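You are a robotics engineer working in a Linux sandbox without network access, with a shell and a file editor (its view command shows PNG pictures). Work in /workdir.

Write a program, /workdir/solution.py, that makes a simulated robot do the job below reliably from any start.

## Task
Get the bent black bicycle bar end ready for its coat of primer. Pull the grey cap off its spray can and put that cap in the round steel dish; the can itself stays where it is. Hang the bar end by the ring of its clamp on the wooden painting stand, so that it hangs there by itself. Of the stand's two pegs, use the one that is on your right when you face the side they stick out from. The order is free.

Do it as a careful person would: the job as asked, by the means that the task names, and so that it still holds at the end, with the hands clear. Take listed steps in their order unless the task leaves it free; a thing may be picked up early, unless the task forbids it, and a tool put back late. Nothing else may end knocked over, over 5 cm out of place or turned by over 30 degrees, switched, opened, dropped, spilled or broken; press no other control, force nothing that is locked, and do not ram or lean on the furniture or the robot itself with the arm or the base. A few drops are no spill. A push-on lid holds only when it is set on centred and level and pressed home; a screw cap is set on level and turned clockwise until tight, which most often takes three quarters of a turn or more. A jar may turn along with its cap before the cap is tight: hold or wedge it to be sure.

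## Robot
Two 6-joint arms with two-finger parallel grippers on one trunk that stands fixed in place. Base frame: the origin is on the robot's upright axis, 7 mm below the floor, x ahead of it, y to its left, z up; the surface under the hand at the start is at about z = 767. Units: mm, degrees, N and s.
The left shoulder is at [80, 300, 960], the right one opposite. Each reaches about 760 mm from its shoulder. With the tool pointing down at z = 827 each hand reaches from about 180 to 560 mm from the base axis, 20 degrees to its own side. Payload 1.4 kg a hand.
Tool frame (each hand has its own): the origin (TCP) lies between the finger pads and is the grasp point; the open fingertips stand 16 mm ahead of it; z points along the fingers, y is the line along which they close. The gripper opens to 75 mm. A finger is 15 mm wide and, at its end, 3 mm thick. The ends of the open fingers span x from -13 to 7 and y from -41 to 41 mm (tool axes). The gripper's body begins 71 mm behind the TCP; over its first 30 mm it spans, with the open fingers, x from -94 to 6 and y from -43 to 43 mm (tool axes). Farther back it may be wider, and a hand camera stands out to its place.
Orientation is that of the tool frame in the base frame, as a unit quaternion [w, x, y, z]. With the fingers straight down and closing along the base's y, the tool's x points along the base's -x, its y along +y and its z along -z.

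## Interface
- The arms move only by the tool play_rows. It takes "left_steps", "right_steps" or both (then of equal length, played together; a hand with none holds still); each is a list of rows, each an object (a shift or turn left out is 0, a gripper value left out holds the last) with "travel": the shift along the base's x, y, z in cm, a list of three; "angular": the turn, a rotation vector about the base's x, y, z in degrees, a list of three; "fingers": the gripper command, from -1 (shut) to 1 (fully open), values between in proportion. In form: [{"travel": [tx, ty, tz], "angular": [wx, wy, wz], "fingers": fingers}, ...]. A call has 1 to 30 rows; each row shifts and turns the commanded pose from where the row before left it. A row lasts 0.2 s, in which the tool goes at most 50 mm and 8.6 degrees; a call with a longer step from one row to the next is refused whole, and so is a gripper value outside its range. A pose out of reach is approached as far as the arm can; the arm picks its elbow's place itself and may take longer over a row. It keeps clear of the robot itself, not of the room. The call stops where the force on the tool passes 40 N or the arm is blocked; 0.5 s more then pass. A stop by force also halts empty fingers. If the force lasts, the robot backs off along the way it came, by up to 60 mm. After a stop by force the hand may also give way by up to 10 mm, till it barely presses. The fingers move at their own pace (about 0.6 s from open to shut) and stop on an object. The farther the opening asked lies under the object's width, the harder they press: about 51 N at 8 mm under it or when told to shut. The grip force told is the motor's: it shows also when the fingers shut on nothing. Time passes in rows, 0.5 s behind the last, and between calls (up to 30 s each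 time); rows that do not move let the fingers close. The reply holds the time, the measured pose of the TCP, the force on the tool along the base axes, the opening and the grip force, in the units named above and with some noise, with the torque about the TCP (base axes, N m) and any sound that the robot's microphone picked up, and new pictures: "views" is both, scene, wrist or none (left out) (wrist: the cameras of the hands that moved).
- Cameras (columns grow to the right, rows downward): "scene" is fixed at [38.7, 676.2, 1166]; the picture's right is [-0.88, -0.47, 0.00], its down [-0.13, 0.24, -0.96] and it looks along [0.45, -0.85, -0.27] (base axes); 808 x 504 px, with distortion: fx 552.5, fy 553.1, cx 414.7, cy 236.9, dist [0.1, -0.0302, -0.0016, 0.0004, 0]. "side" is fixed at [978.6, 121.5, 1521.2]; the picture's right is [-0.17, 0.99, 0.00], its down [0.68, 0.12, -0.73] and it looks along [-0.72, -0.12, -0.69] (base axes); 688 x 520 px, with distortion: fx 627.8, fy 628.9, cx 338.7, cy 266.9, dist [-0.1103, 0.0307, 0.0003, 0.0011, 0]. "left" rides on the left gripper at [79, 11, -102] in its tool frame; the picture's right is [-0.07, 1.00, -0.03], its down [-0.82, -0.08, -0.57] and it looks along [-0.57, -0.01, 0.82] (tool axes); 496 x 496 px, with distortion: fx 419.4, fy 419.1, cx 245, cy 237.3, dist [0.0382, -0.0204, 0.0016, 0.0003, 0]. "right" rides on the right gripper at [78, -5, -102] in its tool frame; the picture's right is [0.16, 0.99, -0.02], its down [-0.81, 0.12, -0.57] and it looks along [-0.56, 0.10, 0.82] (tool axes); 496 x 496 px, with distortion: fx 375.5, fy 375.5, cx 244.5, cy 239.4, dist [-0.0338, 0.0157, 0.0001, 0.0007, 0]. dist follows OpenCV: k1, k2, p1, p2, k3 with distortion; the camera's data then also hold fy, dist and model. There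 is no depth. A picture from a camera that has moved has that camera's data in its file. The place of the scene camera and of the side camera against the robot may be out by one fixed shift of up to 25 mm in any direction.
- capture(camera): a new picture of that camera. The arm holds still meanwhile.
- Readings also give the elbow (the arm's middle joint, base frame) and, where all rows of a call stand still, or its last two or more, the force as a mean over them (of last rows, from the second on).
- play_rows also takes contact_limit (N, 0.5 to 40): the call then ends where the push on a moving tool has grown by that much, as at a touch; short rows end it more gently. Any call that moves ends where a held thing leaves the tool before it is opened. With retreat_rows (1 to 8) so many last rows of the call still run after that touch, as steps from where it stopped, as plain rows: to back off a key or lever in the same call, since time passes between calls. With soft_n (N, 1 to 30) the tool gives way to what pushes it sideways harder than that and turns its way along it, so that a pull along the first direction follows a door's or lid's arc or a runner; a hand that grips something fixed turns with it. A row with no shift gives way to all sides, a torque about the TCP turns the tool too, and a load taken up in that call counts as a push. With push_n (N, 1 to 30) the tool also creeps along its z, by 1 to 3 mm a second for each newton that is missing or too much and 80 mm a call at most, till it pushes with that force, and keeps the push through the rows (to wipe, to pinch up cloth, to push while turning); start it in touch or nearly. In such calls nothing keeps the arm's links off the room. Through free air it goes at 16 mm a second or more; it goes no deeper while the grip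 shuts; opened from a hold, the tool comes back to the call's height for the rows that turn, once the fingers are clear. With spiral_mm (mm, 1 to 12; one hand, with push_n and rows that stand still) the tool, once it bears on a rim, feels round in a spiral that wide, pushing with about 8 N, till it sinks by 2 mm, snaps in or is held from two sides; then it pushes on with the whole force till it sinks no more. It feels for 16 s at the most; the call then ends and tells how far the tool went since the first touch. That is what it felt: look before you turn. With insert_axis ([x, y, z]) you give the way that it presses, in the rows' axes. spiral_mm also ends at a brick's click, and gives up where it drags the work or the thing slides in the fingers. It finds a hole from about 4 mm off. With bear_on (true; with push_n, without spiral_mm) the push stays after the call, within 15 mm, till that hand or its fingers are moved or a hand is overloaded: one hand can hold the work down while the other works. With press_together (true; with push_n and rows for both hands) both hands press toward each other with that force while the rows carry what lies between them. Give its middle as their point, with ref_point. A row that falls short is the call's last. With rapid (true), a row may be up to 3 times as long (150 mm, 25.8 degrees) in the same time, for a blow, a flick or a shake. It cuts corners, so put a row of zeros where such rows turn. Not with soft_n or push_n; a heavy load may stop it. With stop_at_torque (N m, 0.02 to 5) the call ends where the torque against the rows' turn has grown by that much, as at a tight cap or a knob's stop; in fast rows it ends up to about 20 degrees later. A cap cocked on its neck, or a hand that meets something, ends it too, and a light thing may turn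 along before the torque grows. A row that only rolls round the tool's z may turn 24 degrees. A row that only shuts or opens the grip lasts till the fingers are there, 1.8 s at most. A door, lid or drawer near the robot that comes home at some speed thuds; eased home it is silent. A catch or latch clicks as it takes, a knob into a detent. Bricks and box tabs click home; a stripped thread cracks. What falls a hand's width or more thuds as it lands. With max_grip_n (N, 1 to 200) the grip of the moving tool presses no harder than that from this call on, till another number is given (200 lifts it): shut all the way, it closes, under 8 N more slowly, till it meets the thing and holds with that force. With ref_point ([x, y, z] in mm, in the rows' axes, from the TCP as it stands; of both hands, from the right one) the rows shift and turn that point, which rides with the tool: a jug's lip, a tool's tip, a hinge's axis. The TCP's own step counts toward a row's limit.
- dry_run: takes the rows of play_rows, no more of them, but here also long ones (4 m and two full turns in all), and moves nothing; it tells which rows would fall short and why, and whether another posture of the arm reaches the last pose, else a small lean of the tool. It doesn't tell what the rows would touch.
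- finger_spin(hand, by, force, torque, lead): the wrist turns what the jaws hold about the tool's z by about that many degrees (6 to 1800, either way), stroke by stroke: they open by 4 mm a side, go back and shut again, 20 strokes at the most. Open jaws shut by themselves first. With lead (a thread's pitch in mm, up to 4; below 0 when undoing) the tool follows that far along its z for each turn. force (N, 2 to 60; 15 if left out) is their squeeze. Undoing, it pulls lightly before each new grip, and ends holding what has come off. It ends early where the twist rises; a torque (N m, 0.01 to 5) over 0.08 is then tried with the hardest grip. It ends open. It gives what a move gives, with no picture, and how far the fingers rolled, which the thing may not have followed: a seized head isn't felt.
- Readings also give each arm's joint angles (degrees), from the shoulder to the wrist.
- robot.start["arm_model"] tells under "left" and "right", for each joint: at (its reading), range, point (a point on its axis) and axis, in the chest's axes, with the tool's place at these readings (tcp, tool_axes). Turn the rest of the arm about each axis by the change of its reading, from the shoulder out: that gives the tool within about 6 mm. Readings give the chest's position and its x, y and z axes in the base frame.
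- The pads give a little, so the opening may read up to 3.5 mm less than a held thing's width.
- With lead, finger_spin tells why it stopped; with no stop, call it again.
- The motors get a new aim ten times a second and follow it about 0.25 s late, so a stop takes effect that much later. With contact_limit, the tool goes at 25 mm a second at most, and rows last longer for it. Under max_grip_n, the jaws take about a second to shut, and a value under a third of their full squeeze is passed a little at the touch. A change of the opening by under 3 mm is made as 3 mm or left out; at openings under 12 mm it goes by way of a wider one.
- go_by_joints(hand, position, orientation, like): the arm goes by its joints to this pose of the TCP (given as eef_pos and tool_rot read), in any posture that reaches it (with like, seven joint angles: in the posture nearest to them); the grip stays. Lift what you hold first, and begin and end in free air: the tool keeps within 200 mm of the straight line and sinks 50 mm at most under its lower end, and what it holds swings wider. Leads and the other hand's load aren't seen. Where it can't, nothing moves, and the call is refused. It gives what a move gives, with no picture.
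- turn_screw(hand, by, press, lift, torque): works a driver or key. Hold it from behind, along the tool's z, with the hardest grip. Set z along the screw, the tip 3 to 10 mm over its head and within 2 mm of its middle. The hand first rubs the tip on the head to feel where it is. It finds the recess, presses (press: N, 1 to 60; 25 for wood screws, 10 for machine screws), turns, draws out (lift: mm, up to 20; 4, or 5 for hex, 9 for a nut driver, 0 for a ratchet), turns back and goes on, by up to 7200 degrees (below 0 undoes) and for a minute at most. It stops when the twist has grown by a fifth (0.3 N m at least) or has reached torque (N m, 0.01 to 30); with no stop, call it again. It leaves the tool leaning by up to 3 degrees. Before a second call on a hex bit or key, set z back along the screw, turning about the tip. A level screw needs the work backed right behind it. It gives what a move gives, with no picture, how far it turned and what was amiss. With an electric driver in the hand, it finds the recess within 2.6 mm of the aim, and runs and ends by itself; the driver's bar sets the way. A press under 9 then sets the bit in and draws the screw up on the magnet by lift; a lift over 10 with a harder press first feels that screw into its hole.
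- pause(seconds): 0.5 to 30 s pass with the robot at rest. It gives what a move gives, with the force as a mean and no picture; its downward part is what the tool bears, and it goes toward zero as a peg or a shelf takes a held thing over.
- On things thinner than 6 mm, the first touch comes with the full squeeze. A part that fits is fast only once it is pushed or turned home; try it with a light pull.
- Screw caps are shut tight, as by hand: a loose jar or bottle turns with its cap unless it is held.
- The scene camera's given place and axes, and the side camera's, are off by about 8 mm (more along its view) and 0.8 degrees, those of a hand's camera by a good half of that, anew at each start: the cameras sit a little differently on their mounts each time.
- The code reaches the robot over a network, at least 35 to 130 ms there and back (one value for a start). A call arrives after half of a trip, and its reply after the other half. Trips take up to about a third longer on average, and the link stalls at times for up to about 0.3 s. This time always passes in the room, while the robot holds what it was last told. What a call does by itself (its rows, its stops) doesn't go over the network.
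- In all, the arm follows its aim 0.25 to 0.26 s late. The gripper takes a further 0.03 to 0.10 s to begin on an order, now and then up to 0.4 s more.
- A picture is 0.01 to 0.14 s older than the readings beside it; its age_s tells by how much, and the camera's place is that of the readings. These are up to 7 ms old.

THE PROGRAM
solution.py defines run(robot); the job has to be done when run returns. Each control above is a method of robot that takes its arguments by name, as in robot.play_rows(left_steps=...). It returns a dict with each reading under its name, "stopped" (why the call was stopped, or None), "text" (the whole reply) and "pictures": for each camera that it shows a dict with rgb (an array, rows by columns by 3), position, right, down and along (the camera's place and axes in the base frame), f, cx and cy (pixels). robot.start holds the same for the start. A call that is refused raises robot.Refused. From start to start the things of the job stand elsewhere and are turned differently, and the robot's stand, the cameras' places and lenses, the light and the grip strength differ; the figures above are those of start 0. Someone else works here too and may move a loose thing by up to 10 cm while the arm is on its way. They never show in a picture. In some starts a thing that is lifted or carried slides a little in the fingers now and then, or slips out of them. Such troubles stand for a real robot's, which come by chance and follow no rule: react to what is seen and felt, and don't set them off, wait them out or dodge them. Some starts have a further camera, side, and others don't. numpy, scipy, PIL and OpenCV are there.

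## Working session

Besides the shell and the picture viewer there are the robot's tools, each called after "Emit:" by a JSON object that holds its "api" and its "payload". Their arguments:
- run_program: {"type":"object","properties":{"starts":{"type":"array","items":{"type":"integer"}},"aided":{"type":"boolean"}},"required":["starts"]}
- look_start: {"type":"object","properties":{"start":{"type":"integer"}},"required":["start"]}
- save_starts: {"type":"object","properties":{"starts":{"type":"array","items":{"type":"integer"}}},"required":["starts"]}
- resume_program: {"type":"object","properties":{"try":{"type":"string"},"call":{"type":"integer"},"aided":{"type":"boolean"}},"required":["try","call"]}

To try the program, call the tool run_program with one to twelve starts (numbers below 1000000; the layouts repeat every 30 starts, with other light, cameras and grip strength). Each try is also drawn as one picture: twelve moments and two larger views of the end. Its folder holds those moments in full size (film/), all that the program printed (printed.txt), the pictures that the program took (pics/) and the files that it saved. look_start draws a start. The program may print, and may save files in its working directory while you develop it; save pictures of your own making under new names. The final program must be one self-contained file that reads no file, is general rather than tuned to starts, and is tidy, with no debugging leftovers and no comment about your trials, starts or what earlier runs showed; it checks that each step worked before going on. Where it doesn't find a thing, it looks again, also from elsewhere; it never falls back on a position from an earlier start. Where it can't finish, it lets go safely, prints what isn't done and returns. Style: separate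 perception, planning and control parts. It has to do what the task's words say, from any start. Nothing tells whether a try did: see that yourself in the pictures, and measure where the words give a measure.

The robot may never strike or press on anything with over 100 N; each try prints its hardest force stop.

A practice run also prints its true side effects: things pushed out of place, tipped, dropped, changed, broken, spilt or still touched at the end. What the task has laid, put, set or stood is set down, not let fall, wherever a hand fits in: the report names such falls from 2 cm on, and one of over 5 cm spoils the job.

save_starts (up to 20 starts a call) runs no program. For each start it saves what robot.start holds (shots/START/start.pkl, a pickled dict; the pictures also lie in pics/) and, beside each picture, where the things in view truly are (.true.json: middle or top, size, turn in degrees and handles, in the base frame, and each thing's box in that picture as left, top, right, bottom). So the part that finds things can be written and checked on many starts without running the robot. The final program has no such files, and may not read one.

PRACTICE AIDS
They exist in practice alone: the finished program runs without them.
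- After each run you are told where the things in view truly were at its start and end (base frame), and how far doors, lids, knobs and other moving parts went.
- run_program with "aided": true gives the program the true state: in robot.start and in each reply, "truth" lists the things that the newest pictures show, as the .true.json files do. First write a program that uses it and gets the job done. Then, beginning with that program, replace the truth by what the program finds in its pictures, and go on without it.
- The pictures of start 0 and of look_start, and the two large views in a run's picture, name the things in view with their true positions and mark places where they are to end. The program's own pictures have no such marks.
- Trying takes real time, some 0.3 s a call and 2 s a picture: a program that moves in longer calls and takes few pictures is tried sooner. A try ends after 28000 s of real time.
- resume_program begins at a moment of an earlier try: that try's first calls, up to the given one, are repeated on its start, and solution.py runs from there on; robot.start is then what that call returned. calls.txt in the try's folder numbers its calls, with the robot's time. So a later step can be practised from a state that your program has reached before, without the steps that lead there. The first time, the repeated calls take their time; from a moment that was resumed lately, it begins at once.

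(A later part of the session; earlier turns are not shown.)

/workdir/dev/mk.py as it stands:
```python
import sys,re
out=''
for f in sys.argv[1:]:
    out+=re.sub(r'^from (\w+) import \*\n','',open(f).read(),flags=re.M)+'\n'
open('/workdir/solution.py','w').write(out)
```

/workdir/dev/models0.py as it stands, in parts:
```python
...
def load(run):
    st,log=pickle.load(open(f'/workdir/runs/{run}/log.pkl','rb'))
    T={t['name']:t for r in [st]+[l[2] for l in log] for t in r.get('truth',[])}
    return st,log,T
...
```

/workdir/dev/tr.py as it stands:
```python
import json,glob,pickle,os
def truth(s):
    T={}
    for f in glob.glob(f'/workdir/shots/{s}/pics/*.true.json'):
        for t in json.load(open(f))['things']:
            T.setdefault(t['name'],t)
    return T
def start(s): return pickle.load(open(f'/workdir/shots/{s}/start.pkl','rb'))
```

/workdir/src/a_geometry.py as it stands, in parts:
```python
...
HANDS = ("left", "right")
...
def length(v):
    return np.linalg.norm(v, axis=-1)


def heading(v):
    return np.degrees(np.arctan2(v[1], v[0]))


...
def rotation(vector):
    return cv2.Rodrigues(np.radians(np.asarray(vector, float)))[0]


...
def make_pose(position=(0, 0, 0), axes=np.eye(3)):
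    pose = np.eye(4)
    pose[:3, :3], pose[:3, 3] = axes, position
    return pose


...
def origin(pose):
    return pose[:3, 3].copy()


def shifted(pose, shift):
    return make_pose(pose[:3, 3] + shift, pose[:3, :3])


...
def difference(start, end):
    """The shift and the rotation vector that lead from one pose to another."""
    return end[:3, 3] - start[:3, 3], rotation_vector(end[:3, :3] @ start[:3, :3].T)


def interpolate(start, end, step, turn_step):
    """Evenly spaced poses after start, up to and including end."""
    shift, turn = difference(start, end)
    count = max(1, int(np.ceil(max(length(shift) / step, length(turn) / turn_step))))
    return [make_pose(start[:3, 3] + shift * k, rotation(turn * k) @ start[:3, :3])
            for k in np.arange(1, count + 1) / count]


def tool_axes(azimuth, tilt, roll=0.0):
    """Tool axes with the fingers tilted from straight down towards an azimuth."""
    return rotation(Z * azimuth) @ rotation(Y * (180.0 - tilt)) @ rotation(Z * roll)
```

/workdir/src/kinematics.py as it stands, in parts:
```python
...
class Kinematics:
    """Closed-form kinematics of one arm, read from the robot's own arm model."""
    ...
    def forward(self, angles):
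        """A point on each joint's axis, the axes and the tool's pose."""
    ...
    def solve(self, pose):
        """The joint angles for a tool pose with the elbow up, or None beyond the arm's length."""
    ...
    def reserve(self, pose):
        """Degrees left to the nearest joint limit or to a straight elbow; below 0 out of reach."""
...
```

```bash
cd /workdir && cat dev/fitfingers.py dev/run2.py dev/t2.py; python3 -c "
import sys; sys.path.insert(0,'dev')
from tr import *
import json
T=truth(4)
for k,v in T.items(): print(k,json.dumps(v))
print(json.dumps(start(4)['arm_model']['left']))
"; ls runs/005_start4 runs/005_start4/film; cat runs/005_start4/log.txt
```

```text
from models0 import *
from d_view import *
from scipy.optimize import least_squares
def quat2R(q): return Rotation.from_quat([q[1],q[2],q[3],q[0]]).as_matrix()
V0=np.array([[13,22,-55],[7,6.5,-8],[3,3,16],[-6,0,16],[-12,0,5],[-42,0,-40.]])
class Fing:
    spacing=2
    def __init__(s,V,w=75): s.V=V;s.w=w
    def edges(s,eye,sp):
        P=[];T=[]
        for side in(1,-1):
            V=(s.V+Y*s.w/2)*[1,side,1]
            for a,b,n in zip(V,V[1:],(14,12,3,5,16)):
                t=spaced(1,1/n)+.5; P.append(a+np.outer(t,b-a)); T.append(np.tile(unit(b-a),(n,1)))
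        return np.vstack(P),np.vstack(T)
if __name__=='__main__':
  data=[]
  for s in range(40):
    d=start(s)
    for h in HANDS:
        p=d['pictures'][h]; Tt=make_pose(d[h+'_eef_pos'],quat2R(d[h+'_tool_rot'])); v=View(p,inverse(Tt)@campose(p))
        pts,px,n=v.outline(Fing(V0),inverse(v.pose),2); b=v.direction_bins(n)
        g=np.array(list(itertools.product(np.arange(-12,12.1,1.5),repeat=3)))
        u=np.clip(np.rint(v.project(pts+g[:,None])),0,495).astype(int)
        sc=v.edge_map(3)[b,u[...,1],u[...,0]].mean(1); v.maps={}
        data.append([v,make_pose(g[sc.argmax()]),p])
  V=V0.copy()
  free=np.ones((6,3),bool); free[3:,1]=0; free[0,2]=free[5,2]=0
  for it in range(6):
    obs=[]
    for D_ in data:
        v,P,p=D_; P=make_pose(origin(P)) ; sg=np.array([4,4,4,.4,.4,.4]); F=Fing(V)
        f=lambda x:[(v,F,nudged(P,[0,0,0],x*sg))]
        P=f(fit_edges(f,6,(8,5,3) if it<3 else (4,3,2)))[0][2]; D_[1]=P
        m=agreement(v,F,P); pts,px,n=v.outline(F,inverse(v.pose)@P,2); o,su=v.nearest_edges(px,n,7 if it<2 else 3)
        obs.append((m.support,v,P,n,(px*n).sum(1)+o,su*v.shows(px)))
    sup=np.array([o[0] for o in obs]); good=[o for o in obs if o[0]>np.percentile(sup,20)]
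    nf=free.sum()
    def res(x):
        W=V.copy(); W[free]+=x[:nf]; pts=Fing(W).edges(0,0)[0]; r=[(W-V0)[free]/4]
        for (s_,v,P,n,l,su),y in zip(good,x[nf:].reshape(-1,6)):
            Q=nudged(P,[0,0,0],y); r+=[((v.project(apply(Q,pts))*n).sum(1)-l)*su*.7,(apply(Q,v.eye)-v.eye)/3,rotation_vector(Q)/.4]
        return np.concatenate(r)
    import scipy.sparse as sp
    S=sp.lil_matrix((nf+106*len(good),nf+6*len(good))); S[:,:nf]=1
    for i in range(len(good)): S[nf+106*i:nf+106*(i+1),nf+6*i:nf+6*i+6]=1
    x=least_squares(res,np.zeros(S.shape[1]),jac_sparsity=S,loss='soft_l1',max_nfev=15,x_scale='jac').x; V[free]+=x[:nf]
    E_=np.array([np.r_[apply(o[2],o[1].eye)-o[1].eye,rotation_vector(o[2])] for o in good])
    print(np.percentile(sup,[0,10,50,90])*100,V.ravel(),E_.mean(0),E_.std(0),abs(E_).max(0))
  ims=[]
  for i in list(np.argsort(sup)[[0,3,10,20,40,70]]):
    v,P,p=data[i]; ims.append(overlay(p,v.pose,[(Fing(V),P)])[::-1,::-1].copy())
  sheet(ims,3,496,496,'s1.jpg')
def run(robot):
    b=Bot(robot); T=b.T
    def say(*a): print(*a,file=LOG,flush=True)
    def tr(*ns): say([(n,T[n].get('centre'),T[n].get('yaw'),T[n].get('tilt')) for n in ns])
    for h,sg in(('left',1),('right',-1)):
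        b.move(h,make_pose(origin(b.cmd[h])*[1,1,0]+[0,0,1010],tool_axes(0,15)))
    z0=T['grey primer spray can']['foot_top_z'][0]
    t=T['right bar end']; p=apply(upright(t['centre'],t['yaw']),[-68,29.2,0]); p[2]=z0+16.5
    B=upright(p,t['yaw'])@make_pose(axes=rotation(Y*2))
    G=make_pose(np.array([111.6,0,0])+55*bearing(-55.4),tool_axes(180-55.4,30)); G=G@make_pose([0,0,-6])
    P=B@G
    b.move('left',shifted(P,Z*120)); b.snap('left','pre')
    b.move('left',shifted(P,Z*45)); b.snap('left','pre')
    b.move('left',P,step=8); b.snap('left','at')
    b.move('left',P,fingers=-1,hold=4); b.snap('left','held')
    b.move('left',shifted(P,Z*60),step=12); b.snap('left','held'); tr('right bar end','pinch bolt')
    robot.pause(seconds=30); b.snap('left','held'); tr('right bar end','pinch bolt')
    b.move('left',shifted(P,Z*260)); b.snap('left','held'); tr('right bar end','pinch bolt')
    t=T['right dowel']; PG=upright(np.array(t['top'])-[0,0,7],t['yaw'])@make_pose(axes=rotation(-X*4))
    H=lambda y,sw,dx=0:PG@make_pose([dx,y,0],rotation(Y*(90-sw)))@G
    b.move('left',H(-110,75)); b.snap('left','held'); tr('right bar end','pinch bolt')
    b.move('left',H(-70,70)); b.snap('left','held'); tr('right bar end','pinch bolt'); say(apply(H(-70,70)@inverse(G),[-22,0,3]))
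    tip=apply(PG,[0,-50,0])
    for tilt,daz,dist in[(40,-15,260),(40,5,240),(40,25,240)]:
        if b.move('right',b.lookat('right',tip,dist,tilt,daz)): b.snap('right','obs')
    b.snap('scene');b.snap('side')
    for y in(-55,-45,-35,-20,-5):
        b.move('left',H(y,70),step=4); b.snap('right','ins'); tr('pinch bolt','painting stand')
    b.move('left',H(-5,50),turn=3);b.move('left',H(-5,30),turn=3); b.snap('right','ins'); tr('right bar end','pinch bolt','painting stand')
    b.move('left',b.cmd['left'],fingers=0,hold=4); b.snap('right','ins'); tr('right bar end','pinch bolt','painting stand')
    b.move('left',b.cmd['left']@make_pose([0,0,-50])); b.snap('right','ins'); tr('right bar end','pinch bolt','painting stand')
    robot.pause(seconds=10); b.snap('right','ins'); tr('right bar end','pinch bolt','painting stand')
    b.save()
import sys; sys.path.insert(0,'/workdir/src')
from kinematics import *
from tr import *
np.set_printoptions(suppress=True,precision=1,linewidth=170)
d=start(0)
K={h:Kinematics(d['arm_model'][h],np.array(d['chest position'])) for h in HANDS}
def barpose(T):
    t=T['right bar end']; z=T['grey primer spray can']['foot_top_z'][0]
    P=upright(t['centre'],t['yaw']); p=apply(P,[-68,29.2,0]); p[2]=z+16.5
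    return upright(p,t['yaw'])
def pegpose(T):
    t=T['right dowel']; P=upright(np.array(t['top'])-[0,0,5],t['yaw'])
    return P@make_pose(axes=rotation(-X*9))
sites={'s45':([45,0,0],180),'s80':([80,0,0],180),'b':([133,-35,0],130),'b2':([147,-51,0],130)}
for s in range(30):
    T=truth(s); B=barpose(T); P=pegpose(T); out=[]
    for h,need in(('left',1),('right',1),('right',0)):
      for names in (('s45','s80'),('b','b2')):
        best=(-99,)
        for n in names:
          p,az=sites[n]
          for flip in(0,180):
            for tilt in(-35,-20,0,20,35):
                G=make_pose(p,tool_axes(az+flip,tilt))
                r0=K[h].reserve(B@G) if need else 99
                if r0<=best[0] or r0<-20: continue
                for sw in(0,20,40):
                    H=make_pose(axes=rotation(Y*(90-sw)))
                    r=min(r0,*[K[h].reserve(P@make_pose([0,y,0])@H@G) for y in(-10,-70)])
                    if r>best[0]: best=(round(r),n,flip,tilt,sw)
        out.append('%-22s'%(' '.join(map(str,best)) if best[0]>-20 else '-'))
    print('%2d'%s,'|'.join(out))
grey primer spray can {"name": "grey primer spray can", "centre": [478.0, -42.0, 843.0], "size": [66.0, 66.0, 175.0], "yaw": 70.0, "tilt": 0, "foot_top_z": [755.0, 930.0], "box": [390, 262, 427, 287]}
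grey primer can cap {"name": "grey primer can cap", "centre": [478.0, -42.0, 934.0], "size": [65.0, 65.0, 45.0], "yaw": 70.0, "tilt": 0, "foot_top_z": [912.0, 957.0], "box": [393, 234, 429, 277]}
steel parts dish {"name": "steel parts dish", "centre": [394.0, -269.0, 775.0], "size": [156.0, 152.0, 40.0], "yaw": 5.0, "tilt": 0, "foot_top_z": [755.0, 795.0], "box": [382, 369, 470, 450]}
right bar end {"name": "right bar end", "centre": [498.0, 260.0, 770.0], "size": [196.0, 83.0, 33.0], "yaw": 173.0, "tilt": 4, "foot_top_z": [747.0, 793.0], "box": [307, 198, 393, 223]}
right dowel {"name": "right dowel", "top": [638.0, -47.0, 1016.0], "size": [12.0, 80.0], "yaw": -165.0}
bar of polishing compound {"name": "bar of polishing compound", "centre": [389.0, -435.0, 768.0], "size": [100.0, 30.0, 25.0], "yaw": -94.0, "tilt": 0, "foot_top_z": [755.0, 780.0], "box": [449, 465, 494, 526]}
polishing mop {"name": "polishing mop", "centre": [541.0, -255.0, 778.0], "size": [82.0, 82.0, 46.0], "yaw": -33.0, "tilt": 0, "foot_top_z": [755.0, 801.0], "box": [483, 369, 509, 392]}
gloss blue spray can {"name": "gloss blue spray can", "centre": [583.0, 381.0, 843.0], "size": [66.0, 66.0, 175.0], "yaw": -108.0, "tilt": 0, "foot_top_z": [755.0, 930.0], "box": [344, 120, 373, 177]}
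gloss blue can cap {"name": "gloss blue can cap", "centre": [583.0, 381.0, 934.0], "size": [65.0, 65.0, 45.0], "yaw": -108.0, "tilt": 0, "foot_top_z": [912.0, 957.0], "box": [345, 93, 373, 127]}
hex key {"name": "hex key", "centre": [305.0, -428.0, 758.0], "size": [95.0, 36.0, 5.0], "yaw": -80.0, "tilt": 0, "foot_top_z": [755.0, 760.0], "handles": [[289.0, -421.0, 758.0]], "box": [400, 499, 424, 526]}
pinch bolt {"name": "pinch bolt", "centre": [584.0, 220.0, 776.0], "size": [9.0, 9.0, 23.0], "yaw": 173.0, "tilt": 4, "foot_top_z": [764.0, 788.0]}
gloss red spray can {"name": "gloss red spray can", "centre": [585.0, 503.0, 843.0], "size": [66.0, 66.0, 175.0], "yaw": -38.0, "tilt": 0, "foot_top_z": [755.0, 930.0], "box": [327, 105, 345, 144]}
gloss red can cap {"name": "gloss red can cap", "centre": [585.0, 503.0, 934.0], "size": [65.0, 65.0, 45.0], "yaw": -38.0, "tilt": 0, "foot_top_z": [912.0, 957.0], "box": [326, 65, 351, 76]}
sanding block {"name": "sanding block", "centre": [367.0, -620.0, 770.0], "size": [110.0, 62.0, 30.0], "yaw": -129.0, "tilt": 0, "foot_top_z": [755.0, 785.0]}
blue rag {"name": "blue rag", "centre": [765.0, 259.0, 756.0], "corners": [[842.0, 188.0, 756.0], [836.0, 336.0, 756.0], [687.0, 330.0, 756.0], [693.0, 181.0, 756.0]], "top_z": 756.0, "own_corners": [[687.0, 330.0, 756.0], [693.0, 181.0, 756.0], [842.0, 188.0, 756.0], [836.0, 336.0, 756.0]], "lies_open": 1.0, "box": [405, 148, 489, 204]}
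painting stand {"name": "painting stand", "centre": [706.0, -28.0, 900.0], "size": [280.0, 150.0, 290.0], "yaw": -165.0, "tilt": 0, "foot_top_z": [755.0, 1045.0], "box": [425, 152, 586, 298]}
{"at": [-0.31, 26.67, 0.0, 93.3, 59.88, 90.38, -0.33], "range": [[-148.0, 173.0], [-88.0, 118.0], [0.0, 0.0], [2.0, 175.0], [-88.0, 88.0], [2.0, 178.0], [-118.0, 118.0]], "point": [[60.0, 300.0, -40.9], [80.0, 300.1, 0.0], [80.0, 300.1, 0.0], [198.5, 300.7, 235.9], [440.7, 302.1, 165.5], [480.4, 302.3, 91.6], [441.0, 302.3, 56.2]], "axis": [[0.0, 0.0, -1.0], [-0.0055, 1.0, 0.0], [0.0, 0.0, 0.0], [-0.0055, 1.0, 0.0], [-0.0055, 1.0, 0.0], [1.0, 0.0055, 0.0026], [-0.0026, -0.0067, 1.0]], "slides": [false, false, false, false, false, false, false], "tcp": [397.3, 303.2, -74.9], "tool_axes": [[-1.0, 0.0003, -0.0026], [0.0003, 1.0, 0.0067], [0.0026, 0.0067, -1.0]]}
runs/005_start4:
calls.txt
film
film.png
log.pkl
log.txt
pics
printed.txt
solution.py

runs/005_start4/film:
00_0s.png
01_6s.png
02_12s.png
03_12s.png
04_45s.png
05_50s.png
06_51s.png
07_57s.png
08_63s.png
09_63s.png
10_76s.png
11_76s.png
left cmd [ 397.2  303.1 1010. ] err [-0.2  0.6 -4.5] [0.2 0.4 0.3] F [-0.8, -0.3, -3.0] w 74.9 0.0 None 
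right cmd [ 396.9 -302.9 1010. ] err [-1.   0.2 -6.3] [-0.1  0.9 -0.1] F [-0.8, 0.4, -2.9] w 74.9 0.0 None 
left cmd [424.2 287.7 891.6] err [1.1 0.6 4.7] [ 0.2 -0.6  0. ] F [0.5, -0.2, 2.4] w 74.9 0.0 None 
left cmd [424.2 287.7 816.6] err [2.8 0.9 5. ] [ 0.2 -0.7  0.2] F [2.8, -0.2, 0.4] w 74.9 0.2 None 
left cmd [424.2 287.7 771.6] err [1.3 1.3 4.2] [ 0.1 -0.5  0.1] F [-0.1, 0.3, 2.1] w 74.9 0.0 None 
left cmd [424.2 287.7 771.6] err [1.3 1.3 4.1] [ 0.1 -0.5  0.1] F [-0.8, 0.2, 3.2] w 20.8 57.4 None 
left cmd [424.2 287.7 831.6] err [-6.7 -0.  -7.3] [0.  1.6 0. ] F [5.1, 1.2, -2.5] w 20.8 56.8 None 
[('right bar end', [489.0, 259.0, 815.0], 173.0, 2), ('pinch bolt', [575.0, 220.0, 818.0], 173.0, 2)]
[('right bar end', [489.0, 259.0, 815.0], 173.0, 2), ('pinch bolt', [575.0, 220.0, 818.0], 173.0, 2)]
left cmd [ 424.2  287.7 1031.6] err [-2.9  0.1 -3.1] [0.2 0.7 0.1] F [-3.8, -1.1, -5.6] w 20.8 57.1 None 
[('right bar end', [493.0, 260.0, 1020.0], 173.0, 3), ('pinch bolt', [579.0, 220.0, 1024.0], 173.0, 3)]
left cmd [460.5  70.7 987.7] err [-7.9  4.8 -4.7] [ 0.7  1.7 -0.3] F [-6.3, 4.7, -3.4] w 20.8 56.7 None 
[('right bar end', [530.0, 76.0, 985.0], -167.0, 14), ('pinch bolt', [623.0, 68.0, 1001.0], -167.0, 14)]
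left cmd [473.9  33.8 972.8] err [-7.3  4.8 -5.2] [ 0.7  2.1 -0.6] F [-3.1, 4.0, -1.4] w 20.8 57.4 None 
[('right bar end', [544.0, 40.0, 975.0], -168.0, 19), ('pinch bolt', [635.0, 31.0, 998.0], -168.0, 19)]
[ 639.09126073   24.83822312 1024.20127788]
left cmd [477.8  19.4 971.7] err [-4.1  4.1 -3.1] [ 0.2  1.3 -0.4] F [-4.4, 3.4, -2.8] w 20.8 56.9 None 
[('pinch bolt', [642.0, 17.0, 1001.0], -167.0, 19), ('painting stand', [706.0, -28.0, 900.0], -165.0, 0)]
left cmd [480.3   9.8 971. ] err [-3.3  6.3 -3.5] [0.5 1.1 0.1] F [-0.4, 1.2, -1.2] w 20.8 56.9 None 
[('pinch bolt', [646.0, 10.0, 1000.0], -167.0, 19), ('painting stand', [706.0, -28.0, 900.0], -165.0, 0)]
left cmd [4.829e+02 1.000e-01 9.703e+02] err [-3.4  7.7 -4.9] [0.9 1.1 0.3] F [-3.8, 4.6, -2.4] w 20.8 56.7 None 
[('pinch bolt', [648.0, 3.0, 998.0], -167.0, 19), ('painting stand', [706.0, -28.0, 900.0], -165.0, 0)]
left cmd [486.8 -14.3 969.3] err [-1.4 10.  -3.6] [1.1 1.  0.5] F [-3.5, 5.3, -2.6] w 20.8 57.1 None 
[('pinch bolt', [655.0, -8.0, 997.0], -166.0, 19), ('painting stand', [706.0, -28.0, 900.0], -165.0, 0)]
left cmd [490.7 -28.8 968.2] err [-2.6  7.2 -4.2] [ 0.7  1.1 -0.1] F [-3.3, 5.6, -1.5] w 20.8 56.7 None 
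[('pinch bolt', [658.0, -27.0, 994.0], -167.0, 19), ('painting stand', [706.0, -28.0, 900.0], -165.0, 0)]
left cmd [512.6 -19.7 924. ] err [10.5 -0.2 13.7] [-2.8 -2.   1.4] F [4.4, -1.7, 2.2] w 20.8 56.9 None 
left cmd [548.   -7.8 890.4] err [-2.8  1.4 -8. ] [ 0.3  1.3 -0.2] F [-0.4, 0.6, -1.2] w 20.8 56.9 None 
[('right bar end', [613.0, -9.0, 923.0], -168.0, 45), ('pinch bolt', [686.0, -22.0, 981.0], -168.0, 45), ('painting stand', [706.0, -28.0, 900.0], -165.0, 0)]
left cmd [548.   -7.8 890.4] err [-2.8  1.6 -8. ] [ 0.6  1.3 -0.3] F [-1.0, 0.6, -1.8] w 38.0 0.0 None 
[('right bar end', [630.0, -60.0, 787.0], -163.0, 178), ('pinch bolt', [708.0, -7.0, 788.0], -163.0, 178), ('painting stand', [706.0, -29.0, 900.0], -165.0, 0)]
left cmd [ 4.998e+02 -1.000e-01  9.012e+02] err [ 1.9  0.8 -5.5] [ 1.1  0.9 -0.4] F [3.0, -2.1, -2.4] w 38.0 0.0 None 
[('right bar end', [630.0, -60.0, 787.0], -163.0, 178), ('pinch bolt', [708.0, -7.0, 788.0], -163.0, 178), ('painting stand', [706.0, -29.0, 900.0], -165.0, 0)]
[('right bar end', [630.0, -60.0, 787.0], -163.0, 178), ('pinch bolt', [708.0, -7.0, 788.0], -163.0, 178), ('painting stand', [706.0, -29.0, 900.0], -165.0, 0)]
```

View /workdir/start0/pics/000_side.png

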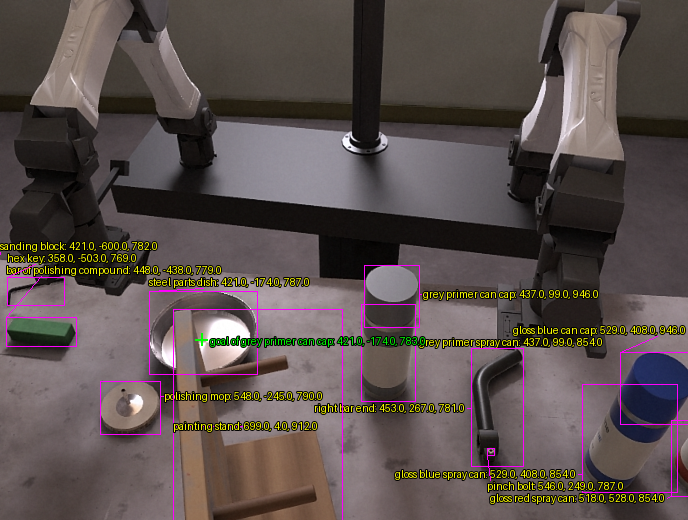

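View /workdir/start0/pics/000_scene.png

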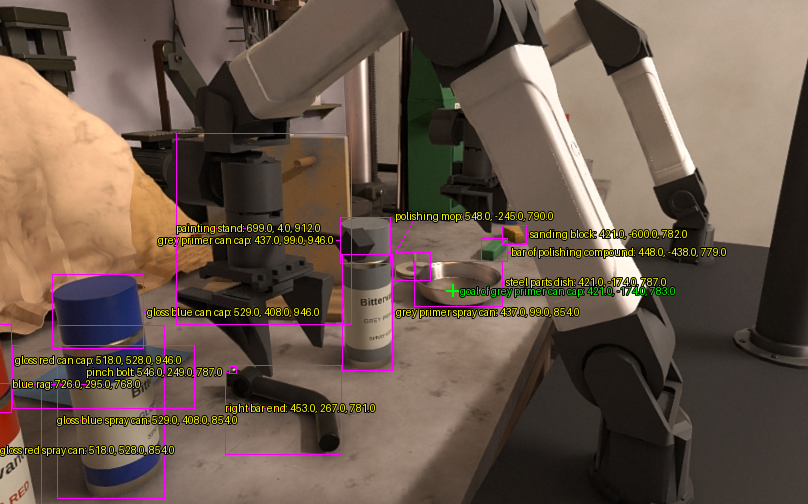

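```bash
cd /workdir && cat > dev/rec.py <<'EOF'
import pickle, time as _time
LOG=open('log.txt','w')
np.set_printoptions(suppress=True,precision=1,linewidth=200)
def say(*a): print(*a,file=LOG,flush=True)
class Rec:
    """Records every call."""
    def __init__(s,robot):
        s._r=robot; s.start=robot.start; s.Refused=robot.Refused; s.calls=[]; s.T={}; s.upd(robot.start); s.tag=''
    def upd(s,r):
        for t in r.get('truth',[]): s.T[t['name']]=t
    def __getattr__(s,n):
        f=getattr(s._r,n)
        def g(**kw):
            r=f(**kw); s.calls.append((n,kw,r,s.tag)); s.upd(r); return r
        return g
    def save(s): pickle.dump((s.start,s.calls),open('calls.pkl','wb'))
EOF
cat > dev/run3.py <<'EOF'
def quat2R(q): return Rotation.from_quat([q[1],q[2],q[3],q[0]]).as_matrix()
class Bot:
    def __init__(s,robot):
        s.r=robot; s.last=robot.start; s.hist=[]
        s.cmd={h:s.pose(h) for h in HANDS}
        s.K={h:Kinematics(robot.start['arm_model'][h],np.array(robot.start['chest position'])) for h in HANDS}
    def pose(s,h): return make_pose(s.last[h+'_eef_pos'],quat2R(s.last[h+'_tool_rot']))
    def move(s,h,P,step=30,hold=1,fingers=None,turn=7,ref=None,**kw):
        way=[s.cmd[h]]+interpolate(s.cmd[h],P,step,turn)
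        res=min(s.K[h].reserve(p) for p in way[1:])
        if res<0: say('UNREACHABLE',h,origin(P),res); return False
        rows=[dict(zip(('travel','angular'),((d[0]/10).tolist(),d[1].tolist()))) for d in map(difference,way,way[1:])]+[{'travel':[0,0,0]}]*hold
        if fingers is not None: rows[0]['fingers']=fingers
        s.cmd[h]=P
        s.last=s.r.play_rows(**{h+'_steps':rows},**kw)
        s.hist.append((dict(s.cmd),{k:v for k,v in s.last.items() if k not in('pictures','truth')},h))
        s.show(h,P if ref is None else ref)
        return True
    def show(s,h,P):
        d=difference(P,s.pose(h))
        say(h[0],origin(P),'err',d[0],d[1],'F',s.last[h+'_force'],'w',s.last[h+'_gripper_width'],s.last[h+'_gripper_force'],s.last['stopped'] or '',[v for k,v in s.last.items() if 'sound' in k or 'heard' in k])
    def settle(s,h,P,n=3):
        for i in range(n):
            a,b=difference(s.pose(h),P)
            if length(a)<.7 and length(b)<.3: break
            s.move(h,make_pose(origin(s.cmd[h])+a,rotation(b)@s.cmd[h][:3,:3]),ref=P,hold=0)
def run(robot):
    robot=Rec(robot); b=Bot(robot); T=robot.T
    def tr():
        robot.capture(camera='side'); say('   ',[(T[n].get('centre'),T[n].get('yaw'),T[n].get('tilt')) for n in('grey primer spray can','grey primer can cap')])
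    for h in HANDS: b.move(h,make_pose(origin(b.cmd[h])*[1,1,0]+[0,0,1010],tool_axes(0,15)))
    c=np.array(T['grey primer spray can']['centre']); c[2]=z0=T['grey primer spray can']['foot_top_z'][0]
    az=heading(c-b.K['left'].base)
    H=make_pose(c+Z*120,tool_axes(az,84)); pre=H@make_pose([0,0,-60])
    say(b.K['left'].solve(H),b.K['left'].solve(pre))
    b.move('left',shifted(pre,Z*130)); b.move('left',pre); b.settle('left',pre); robot.capture(camera='left')
    for d in(-40,-20,0):
        Q=H@make_pose([0,0,d]); b.move('left',shifted(b.cmd['left'],origin(Q)-origin(b.pose('left'))),step=8,ref=Q); b.settle('left',Q,2); robot.capture(camera='left')
    b.move('left',b.cmd['left'],fingers=-1,hold=4); tr()
    C=make_pose(c+Z*180,tool_axes(heading(c-b.K['right'].base),35))
    pre=shifted(C,Z*60)
    b.move('right',shifted(pre,Z*30)); b.move('right',pre); b.settle('right',pre); robot.capture(camera='right')
    for d in(40,20,0):
        Q=shifted(C,Z*d); b.move('right',shifted(b.cmd['right'],origin(Q)-origin(b.pose('right'))),step=8,ref=Q); b.settle('right',Q,2); robot.capture(camera='right')
    b.move('right',b.cmd['right'],fingers=-1,hold=6,max_grip_n=30); tr(); robot.capture(camera='scene')
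    for i in range(12):
        b.move('right',shifted(b.cmd['right'],Z*6),ref=C); b.show('left',H); tr()
    robot.capture(camera='right');robot.capture(camera='left');robot.capture(camera='scene')
    say(b.last['text'])
    robot.save(); pickle.dump(b.hist,open('hist.pkl','wb'))
EOF
python3 dev/mk.py src/a_geometry.py src/kinematics.py dev/rec.py dev/run3.py
```

```text
(no output)
```

Emit:
{"api": "run_program", "payload": {"starts": [0], "aided": true}}

```text
start 0: the program ran to its end; ended at 50 s after 62 calls; force stops 0; side effects: primer can is still touched; primer can/cap is still touched; picture: runs/006_start0/film.png
truly, at the start (base frame, mm): grey primer spray can middle [437.0, 99.0, 854.0], turned -104.0 degrees; grey primer can cap middle [437.0, 99.0, 946.0], turned -104.0 degrees; steel parts dish middle [421.0, -174.0, 787.0], turned 9.0 degrees; right bar end middle [453.0, 267.0, 781.0], turned -173.0 degrees; right dowel top [634.0, -23.0, 1027.0], turned -157.0 degrees; gloss blue spray can middle [529.0, 408.0, 854.0], turned -37.0 degrees; bar of polishing compound middle [448.0, -438.0, 779.0], turned -87.0 degrees; pinch bolt middle [546.0, 249.0, 787.0], turned -173.0 degrees; gloss blue can cap middle [529.0, 408.0, 946.0], turned -37.0 degrees; polishing mop middle [548.0, -245.0, 790.0], turned -62.0 degrees; hex key middle [358.0, -503.0, 769.0], turned -62.0 degrees; gloss red spray can middle [518.0, 528.0, 854.0], turned -95.0 degrees; gloss red can cap middle [518.0, 528.0, 946.0], turned -95.0 degrees; sanding block middle [421.0, -600.0, 782.0], turned -130.0 degrees; blue rag middle [726.0, 295.0, 768.0], its own corners [[639.0, 355.0, 768.0], [666.0, 208.0, 768.0], [813.0, 235.0, 768.0], [786.0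, 381.0, 768.0]], 100% lying open; painting stand middle [699.0, 4.0, 912.0], turned -157.0 degrees
truly, at the end (base frame, mm): grey primer spray can middle [431.0, 87.0, 855.0], turned -107.0 degrees; grey primer can cap middle [418.0, 74.0, 969.0], turned -104.0 degrees; steel parts dish middle [421.0, -174.0, 787.0], turned 9.0 degrees; right bar end middle [453.0, 267.0, 781.0], turned -173.0 degrees; right dowel top [634.0, -23.0, 1027.0], turned -157.0 degrees; pinch bolt middle [546.0, 249.0, 787.0], turned -173.0 degrees; painting stand middle [699.0, 4.0, 912.0], turned -157.0 degrees; gloss blue spray can middle [529.0, 408.0, 854.0], turned -37.0 degrees; gloss blue can cap middle [529.0, 408.0, 946.0], turned -37.0 degrees; polishing mop middle [548.0, -245.0, 790.0], turned -62.0 degrees; blue rag middle [726.0, 295.0, 768.0], its own corners [[639.0, 355.0, 768.0], [666.0, 208.0, 768.0], [813.0, 235.0, 768.0], [786.0, 381.0, 768.0]], 100% lying open
```

```bash
cd /workdir && cat runs/006_start0/log.txt | cut -c1-170
```

```text
l [ 397.7  298.8 1010. ] err [ 0.1 -1.1 -5.7] [-0.1  0.7 -0.1] F [-1.1, 0.8, -2.9] w 75.0 0.2  []
r [ 397.1 -301.4 1010. ] err [ 0.1 -0.2 -6.6] [0.1 0.7 0. ] F [-0.3, -0.3, -1.6] w 75.0 0.1  []
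[ 28.1  24.5 154.7 -83.2  90.    0. ] [ 28.1  17.3 168.5 -89.8  90.    0. ]
l [ 384.3  127.1 1023.3] err [1.5 0.4 3.8] [-0.3 -0.2  0.1] F [-0.9, 1.9, 2.9] w 75.0 0.1  []
UNREACHABLE left [384.3 127.1 893.3] -1.8447724616918464
UNREACHABLE left [382.9 126.6 889.4] -3.0530888082418812
UNREACHABLE left [382.9 126.6 889.4] -3.0530888082418812
UNREACHABLE left [382.9 126.6 889.4] -3.0530888082418812
UNREACHABLE left [400.4 117.3 887.4] -1.5319711269885659
UNREACHABLE left [400.4 117.3 887.4] -0.7038525167519225
UNREACHABLE left [400.4 117.3 887.4] -0.7038525167519225
l [419.4 108.4 889.1] err [-2.4  0.  -5. ] [ 0.   0.4 -0.1] F [-1.5, 1.8, 2.5] w 75.0 0.0  []
l [419.4 108.4 889.1] err [-0.8 -0.2 -4.8] [0.2 0.6 0.1] F [0.8, 0.8, -1.8] w 75.0 0.1  []
l [419.4 108.4 889.1] err [ 0.6 -0.4  1.3] [-0.1 -0.3  0. ] F [-2.8, 1.9, 3.2] w 75.0 0.1  []
l [437.  99. 887.] err [ 0.9 -0.5  7.8] [-0.7 -1.4  0. ] F [-3.1, 1.4, 2.7] w 75.0 0.0  []
l [437.  99. 887.] err [ 0.5  0.1 -0.6] [-0.  -0.2  0. ] F [-3.9, 2.0, 4.9] w 75.0 0.1  []
l [437.  99. 887.] err [-1.4  0.7 -6. ] [0.7 1.1 0.1] F [-0.6, -0.4, -2.5] w 75.0 0.1  []
l [436.9  99.4 884.4] err [-1.1  0.3 -3.3] [0.2 0.5 0. ] F [-0.2, -0.1, 0.8] w 64.4 50.8  []
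    [([438.0, 100.0, 854.0], -103.0, 0), ([438.0, 101.0, 946.0], -103.0, 0)]
UNREACHABLE right [ 437.   99. 1037.] -90.0
r [ 437.   99. 1007.] err [ 1.7 -1.3  5.9] [ 0.4 -0.4 -0.5] F [-2.2, -2.9, -0.8] w 75.0 0.2  []
r [ 437.   99. 1007.] err [ 0.5  1.  -0.6] [-0.1 -0.1 -0.1] F [3.0, 3.2, 2.8] w 75.0 0.0  []
r [ 437.   99. 1007.] err [-0.3  0.  -3.3] [-0.4  0.1 -0.1] F [5.9, 4.9, 3.7] w 75.0 0.0  []
r [ 437.   99. 1007.] err [-0.8  0.4 -3.7] [-0.2  0.4  0.2] F [-0.7, -1.3, -1.2] w 75.0 0.0  []
r [437.  99. 987.] err [-0.2  0.  -6.1] [-0.8  1.1  0.3] F [5.5, 5.9, 2.7] w 75.0 0.1  []
r [437.  99. 987.] err [-0.1  0.2  1.8] [0.2 0.1 0.3] F [9.0, 8.4, 4.5] w 75.0 0.0  []
r [437.  99. 987.] err [-0.6  0.1 -1.4] [0.1 0.2 0.3] F [5.6, 5.6, 2.3] w 75.0 0.0  []
r [437.  99. 967.] err [1.8 1.8 5.5] [ 0.8 -0.6  0.2] F [4.7, 4.9, 2.3] w 75.0 0.0  []
r [437.  99. 967.] err [1.6 1.9 4.6] [ 1.1 -0.6 -0. ] F [-5.1, -5.1, -2.6] w 75.0 0.0  []
r [437.  99. 967.] err [0.8 2.4 4.8] [ 0.9 -0.8 -0. ] F [2.1, 1.1, 1.8] w 75.0 0.1  []
r [437.  99. 947.] err [ 6.4  7.4 15.5] [ 3.3 -2.9 -0.3] F [6.7, 4.8, 7.2] w 75.0 0.0  []
r [437.  99. 947.] err [ 6.1  6.9 14.2] [ 2.7 -2.2 -0.4] F [-4.0, -4.2, 2.7] w 75.0 0.1  []
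r [437.  99. 947.] err [ 5.   7.2 13.2] [ 2.2 -1.9 -0.3] F [-0.9, -0.5, 6.4] w 75.0 0.1  []
r [420.1  78.2 909.8] err [23.7 27.3 48.8] [ 9.1 -7.2 -0.9] F [-0.7, -0.4, 6.2] w 63.0 26.5  []
    [([437.0, 100.0, 854.0], -104.0, 0), ([437.0, 100.0, 946.0], -104.0, 0)]
r [437.  99. 947.] err [ 6.5  6.3 11.8] [ 1.6 -1.5 -0.2] F [-1.4, -0.1, 4.3] w 63.0 25.5  []
l [437.  99. 887.] err [-1.8 -0.3 -6.1] [ 1.1  0.8 -0.6] F [-1.6, -1.1, 0.8] w 64.4 50.3  []
    [([437.0, 100.0, 854.0], -104.0, 0), ([437.0, 100.0, 946.0], -104.0, 0)]
r [437.  99. 947.] err [ 6.4  5.6 11.7] [ 1.4 -1.2 -0.2] F [-2.0, -1.8, 1.6] w 63.0 25.8  []
l [437.  99. 887.] err [-1.9 -0.5 -6.1] [ 1.2  0.8 -0.5] F [-2.3, -0.4, 0.2] w 64.4 51.4  []
    [([437.0, 100.0, 854.0], -104.0, 0), ([437.0, 99.0, 946.0], -104.0, 0)]
r [437.  99. 947.] err [ 5.5  4.5 11.8] [ 0.7 -0.8 -0.3] F [-2.5, -2.2, 1.8] w 63.0 25.9  []
l [437.  99. 887.] err [-2.2 -1.  -6.1] [ 1.1  0.8 -0.8] F [-1.1, 0.7, 0.5] w 64.4 51.2  []
    [([437.0, 99.0, 854.0], -104.0, 0), ([436.0, 99.0, 946.0], -104.0, 0)]
r [437.  99. 947.] err [ 4.3  2.6 12.1] [-0.1 -0.1 -0.4] F [-2.7, -3.4, -1.5] w 63.0 26.1  []
l [437.  99. 887.] err [-3.3 -3.1 -6. ] [ 1.2  0.8 -1.3] F [-2.0, -0.6, 0.3] w 64.4 51.1  []
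    [([435.0, 96.0, 854.0], -105.0, 0), ([435.0, 96.0, 946.0], -104.0, 0)]
r [437.  99. 947.] err [ 3.6  1.9 12.6] [-0.8  0.3 -0.4] F [0.5, 0.6, 0.2] w 62.8 30.7  []
l [437.  99. 887.] err [-3.7 -4.  -5.9] [ 1.3  0.7 -1.6] F [-2.0, -1.2, 0.8] w 64.4 51.8  []
    [([435.0, 95.0, 854.0], -105.0, 0), ([434.0, 95.0, 946.0], -104.0, 0)]
r [437.  99. 947.] err [ 1.9 -0.7 12.4] [-1.6  0.8 -0.6] F [-2.7, -1.7, -3.3] w 62.8 30.4  []
l [437.  99. 887.] err [-5.2 -6.6 -6. ] [ 1.2  0.7 -2.2] F [-3.9, -1.1, 0.3] w 64.4 51.3  []
    [([434.0, 92.0, 854.0], -106.0, 0), ([433.0, 92.0, 946.0], -104.0, 1)]
r [437.  99. 947.] err [ 0.6 -2.8 12.6] [-2.3  1.4 -0.6] F [-1.9, -1.5, -3.2] w 62.8 30.4  []
l [437.  99. 887.] err [-6.3 -8.5 -5.8] [ 1.2  0.8 -2.7] F [-3.3, -2.6, 0.4] w 64.4 51.2  []
    [([432.0, 90.0, 854.0], -107.0, 0), ([432.0, 90.0, 946.0], -104.0, 1)]
r [437.  99. 947.] err [-0.8 -4.8 12.7] [-3.1  2.2 -0.6] F [-3.0, -3.8, -6.4] w 62.8 30.0  []
l [437.  99. 887.] err [ -7.7 -10.7  -5.7] [ 1.   0.7 -3.4] F [-3.8, -2.0, 0.2] w 64.4 50.5  []
    [([431.0, 88.0, 855.0], -107.0, 1), ([430.0, 88.0, 946.0], -105.0, 1)]
r [437.  99. 947.] err [-1.7 -6.4 13.1] [-3.8  2.7 -0.7] F [-2.9, -2.8, -7.1] w 62.8 30.7  []
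l [437.  99. 887.] err [ -8.3 -12.5  -5.4] [ 1.1  0.7 -4. ] F [-3.3, -1.6, -0.6] w 64.4 50.3  []
    [([430.0, 86.0, 855.0], -108.0, 1), ([429.0, 87.0, 946.0], -105.0, 1)]
r [437.  99. 947.] err [-2.  -7.5 13.9] [-4.4  3.1 -0.7] F [-2.4, -2.7, -7.8] w 62.8 30.4  []
l [437.  99. 887.] err [ -8.8 -13.3  -5. ] [ 0.9  0.6 -4. ] F [-3.9, -2.8, 0.0] w 64.4 51.3  []
    [([430.0, 85.0, 855.0], -108.0, 1), ([429.0, 86.0, 947.0], -105.0, 1)]
r [437.  99. 947.] err [ -7.8 -13.9  25.6] [-5.6  4.  -0.1] F [1.9, 0.4, -1.2] w 62.8 29.8  ['pop']
l [437.  99. 887.] err [ -8.2 -12.1  -5.8] [ 0.6  1.1 -3.5] F [-3.4, -1.5, 0.0] w 64.4 51.7  ['pop']
    [([430.0, 86.0, 855.0], -107.0, 1), ([423.0, 79.0, 959.0], -104.0, 2)]
r [437.  99. 947.] err [-12.5 -18.8  35.3] [-6.3  4.6 -0.2] F [-2.4, -2.3, -1.8] w 62.8 29.4  []
l [437.  99. 887.] err [ -7.8 -11.2  -5.7] [ 0.5  1.2 -3.3] F [-2.8, -1.6, 0.5] w 64.4 50.8  []
    [([431.0, 87.0, 855.0], -107.0, 1), ([418.0, 74.0, 969.0], -104.0, 2)]
time_s: 49.5
left_eef_pos: [429.2, 87.8, 881.3]
left_tool_rot: [0.636, 0.202, 0.723, -0.18]
left_force: [-2.8, -1.6, 0.5]
left_moment: [0.16, 0.17, -0.01]
left_gripper_width: 64.4
left_gripper_force: 50.8
left_joint angles: [29.0, 24.8, 0.0, 154.7, -82.3, 87.6, -0.1]
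left_elbow: [174.1, 237.1, 1200.1]
right_eef_pos: [424.5, 80.2, 982.3]
right_tool_rot: [0.22, -0.386, 0.892, 0.085]
right_force: [-2.4, -2.3, -1.8]
right_moment: [0.09, -0.02, -0.07]
right_gripper_width: 62.8
right_gripper_force: 29.4
right_joint angles: [46.5, 47.9, 0.0, 37.5, 67.3, 90.9, -0.5]
right_elbow: [209.0, -143.1, 1137.0]
right joints allow a turn about the tool's z of: [120.0, -120.0]
chest position: [-0.0, -0.1, 959.9]
chest axes: [[1.0, 0.0, 0.0001], [0.0, 1.0, 0.0], [-0.0001, 0.0, 1.0]]
```

View /workdir/runs/006_start0/film.png

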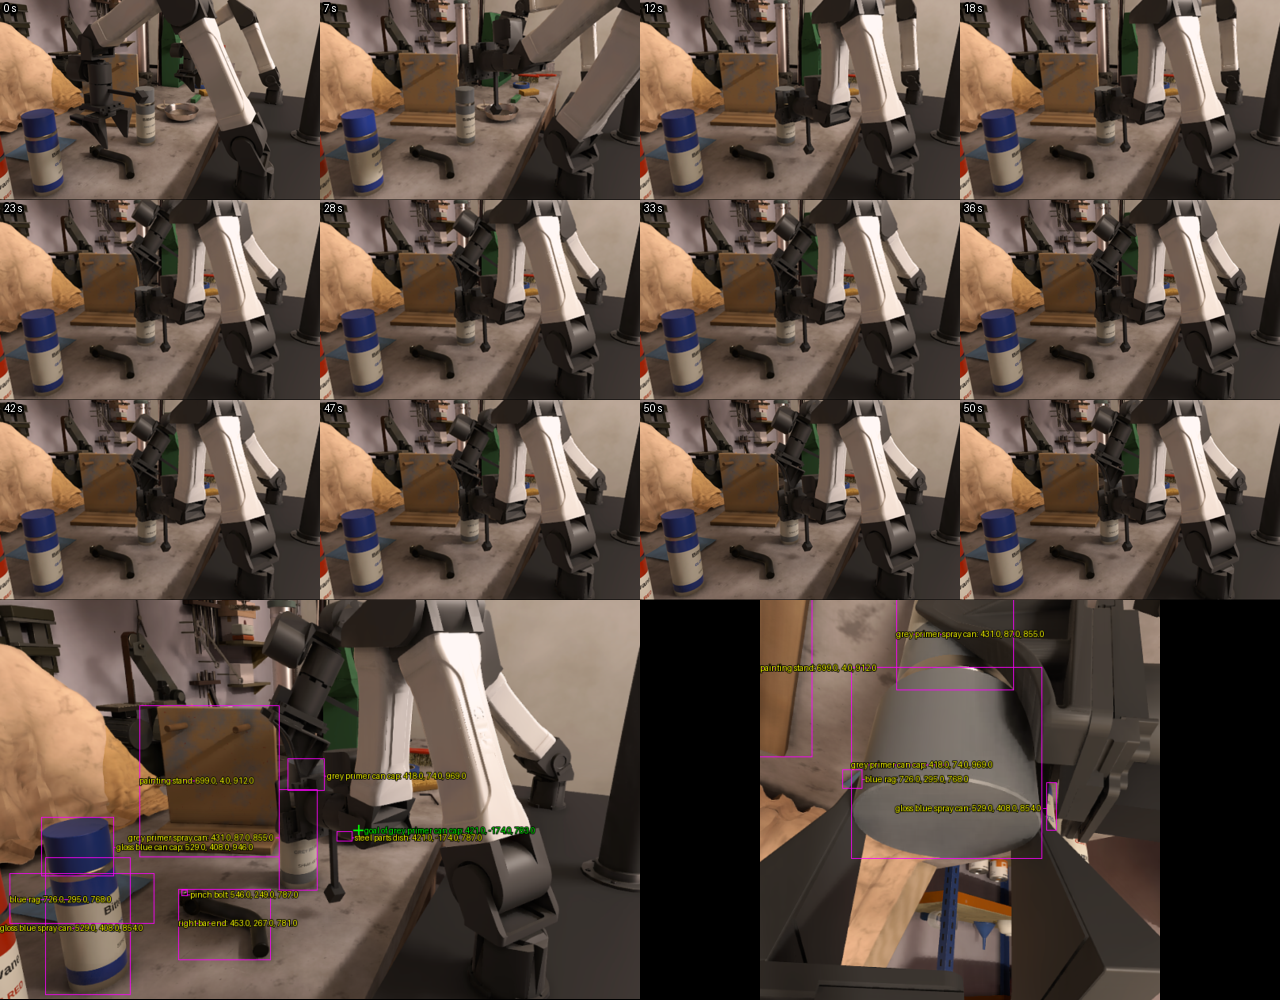

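```bash
cd /workdir/dev && cat > t6.py <<'EOF'
from fitfingers import *
from kinematics import *
np.set_printoptions(suppress=True,precision=2,linewidth=200)
run=sys.argv[1]
st,calls=pickle.load(open(f'../runs/{run}/calls.pkl','rb')); hist=pickle.load(open(f'../runs/{run}/hist.pkl','rb'))
print([k for k in calls[-5][2]], {k for c in calls for k in c[2]}-set(calls[-5][2]))
for h in HANDS:
    K=Kinematics(st['arm_model'][h],np.array(st['chest position'])); E=[];TQ=[];Q=[];QR=[]
    for cmd,r,hh in hist:
        P=make_pose(r[h+'_eef_pos'],quat2R(r[h+'_tool_rot'])); q=K.solve(P); qc=K.solve(cmd[h])
        pts,ax,_=K.forward(q); J=np.hstack([np.cross(ax,origin(P)-pts)/1000,ax])
        E.append(qc-q);TQ.append(-J@np.r_[r[h+'_force'],r[h+'_moment']]);Q.append(q);QR.append(np.array(r[h+'_joint angles'])[K.JOINTS])
    E,TQ,Q,QR=map(np.array,(E,TQ,Q,QR))
    print(h,'ik-read',(Q-QR).mean(0),(Q-QR).std(0))
    for j in range(6):
        a=np.polyfit(np.radians(E[:,j]),TQ[:,j],1); print(j,a,np.std(np.polyval(a,np.radians(E[:,j]))-TQ[:,j]).round(3),E[:,j].min().round(2),E[:,j].max().round(2))
    for i in range(1,len(E)):
        if hist[i][2]==h and i<22: print('dq',Q[i]-Q[i-1],'lead',E[i])
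EOF
python3 t6.py 006_start0
```

```text
['stopped', 'text', 'time_s', 'left_eef_pos', 'left_tool_rot', 'left_force', 'left_moment', 'left_gripper_width', 'left_gripper_force', 'left_joint angles', 'left_elbow', 'right_eef_pos', 'right_tool_rot', 'right_force', 'right_moment', 'right_gripper_width', 'right_gripper_force', 'right_joint angles', 'right_elbow', "right joints allow a turn about the tool's z of", 'chest position', 'chest axes', 'truth', 'pictures'] {'heard', 'left_mean force', 'taken', "left joints allow a turn about the tool's z of", 'right_mean force'}
left ik-read [-0.02 -0.02 -0.04  0.05 -0.01 -0.  ] [0.04 0.08 0.03 0.11 0.1  0.04]
0 [72.28  0.01] 0.279 -1.22 0.25
1 [84.57  0.67] 0.437 -0.59 0.43
2 [96.28 -0.05] 0.305 -0.54 0.6
3 [5.99 0.13] 0.302 -0.46 0.93
4 [10.03 -0.02] 0.129 -0.36 2.72
5 [12.13 -0.  ] 0.045 -0.27 0.79
dq [  27.42  -37.34   67.76 -100.44   -0.2     0.01] lead [ 0.25  0.14  0.6  -0.46  0.14 -0.16]
dq [  0.42  49.54   5.93 -54.79   0.22   0.03] lead [ 0.08  0.21 -0.15 -0.46  0.17 -0.16]
dq [ 0.   -0.36 -0.42  1.05  0.19 -0.09] lead [-0.09 -0.57 -0.11 -0.38 -0.1  -0.27]
dq [-0.13 -0.8  -0.03 -0.13 -0.2  -0.18] lead [-0.13 -0.55 -0.05 -0.16 -0.17 -0.19]
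dq [-0.    1.88 -4.42  1.28  0.02  0.02] lead [-0.14  0.43 -0.16  0.23 -0.19 -0.21]
dq [-0.07  1.05 -0.22  0.51 -0.07 -0.01] lead [-0.1  -0.08 -0.13  0.93 -0.19 -0.15]
dq [ 0.11 -0.27  0.02  1.77  0.15 -0.02] lead [-0.18 -0.32 -0.12 -0.15 -0.36 -0.07]
dq [-0.12 -0.02 -0.04  0.05 -0.27 -0.02] lead [-0.06 -0.3  -0.08 -0.2  -0.08 -0.04]
right ik-read [ 0.03  0.05 -0.14  0.09 -0.01  0.01] [0.03 0.1  0.18 0.12 0.06 0.05]
0 [23.01  0.11] 0.263 -0.11 0.2
1 [42.39 -0.05] 1.493 -1.4 3.21
2 [62.96 -0.23] 1.214 -1.64 2.42
3 [-9.63  0.57] 1.004 -1.06 7.59
4 [ 5.04 -0.01] 0.104 -0.61 0.58
5 [10.05 -0.  ] 0.04 -1.37 0.15
dq [  0.07 -15.74  -6.9    8.5    0.16   0.09] lead [ 0.09 -0.57 -0.78  0.6   0.13  0.07]
dq [ 46.7   35.06 -49.66  -6.85   0.34   0.61] lead [ 0.2   0.11  0.97 -0.5  -0.14 -0.26]
dq [ 0.29  0.45  0.53 -0.44  0.07 -0.17] lead [ 0.11 -0.17  1.32 -0.52 -0.35 -0.34]
dq [ 0.01 -0.15  0.73 -0.15  0.06 -0.07] lead [ 0.01 -0.35  1.01 -0.42 -0.61 -0.36]
dq [-0.07  0.09 -0.11  0.1  -0.46 -0.04] lead [-0.02 -0.64  0.84 -0.44 -0.42 -0.34]
dq [-0.12 -1.25  7.19 -5.09 -0.22 -0.23] lead [-0.   -1.39  1.05 -0.75 -0.26 -0.19]
dq [ 0.03 -1.56  1.45 -1.29  0.11  0.08] lead [ 0.05 -1.4   1.45 -1.06  0.04 -0.03]
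dq [ 0.02 -0.28  1.2  -0.81 -0.03  0.03] lead [ 0.09 -1.18  0.75 -0.61  0.37  0.1 ]
dq [-0.05 -1.35  5.78 -5.43  0.02 -0.04] lead [ 0.08 -0.93  1.16 -0.25  0.32  0.1 ]
dq [ 0.01 -0.32  0.83 -0.7   0.05  0.33] lead [ 0.16 -0.36  0.76  0.75  0.58 -0.05]
dq [ 0.2  -0.05  0.04  0.01  0.33 -0.02] lead [ 0.04  0.26  0.34  1.72  0.52 -0.17]
dq [-0.09 -1.89  6.73 -8.03 -0.01  0.25] lead [ 0.01  0.91  1.35  3.25  0.46 -0.52]
dq [-0.01  0.84 -1.52  1.58  0.02  0.08] lead [ 0.    2.26  1.16  5.55  0.43 -0.96]
```

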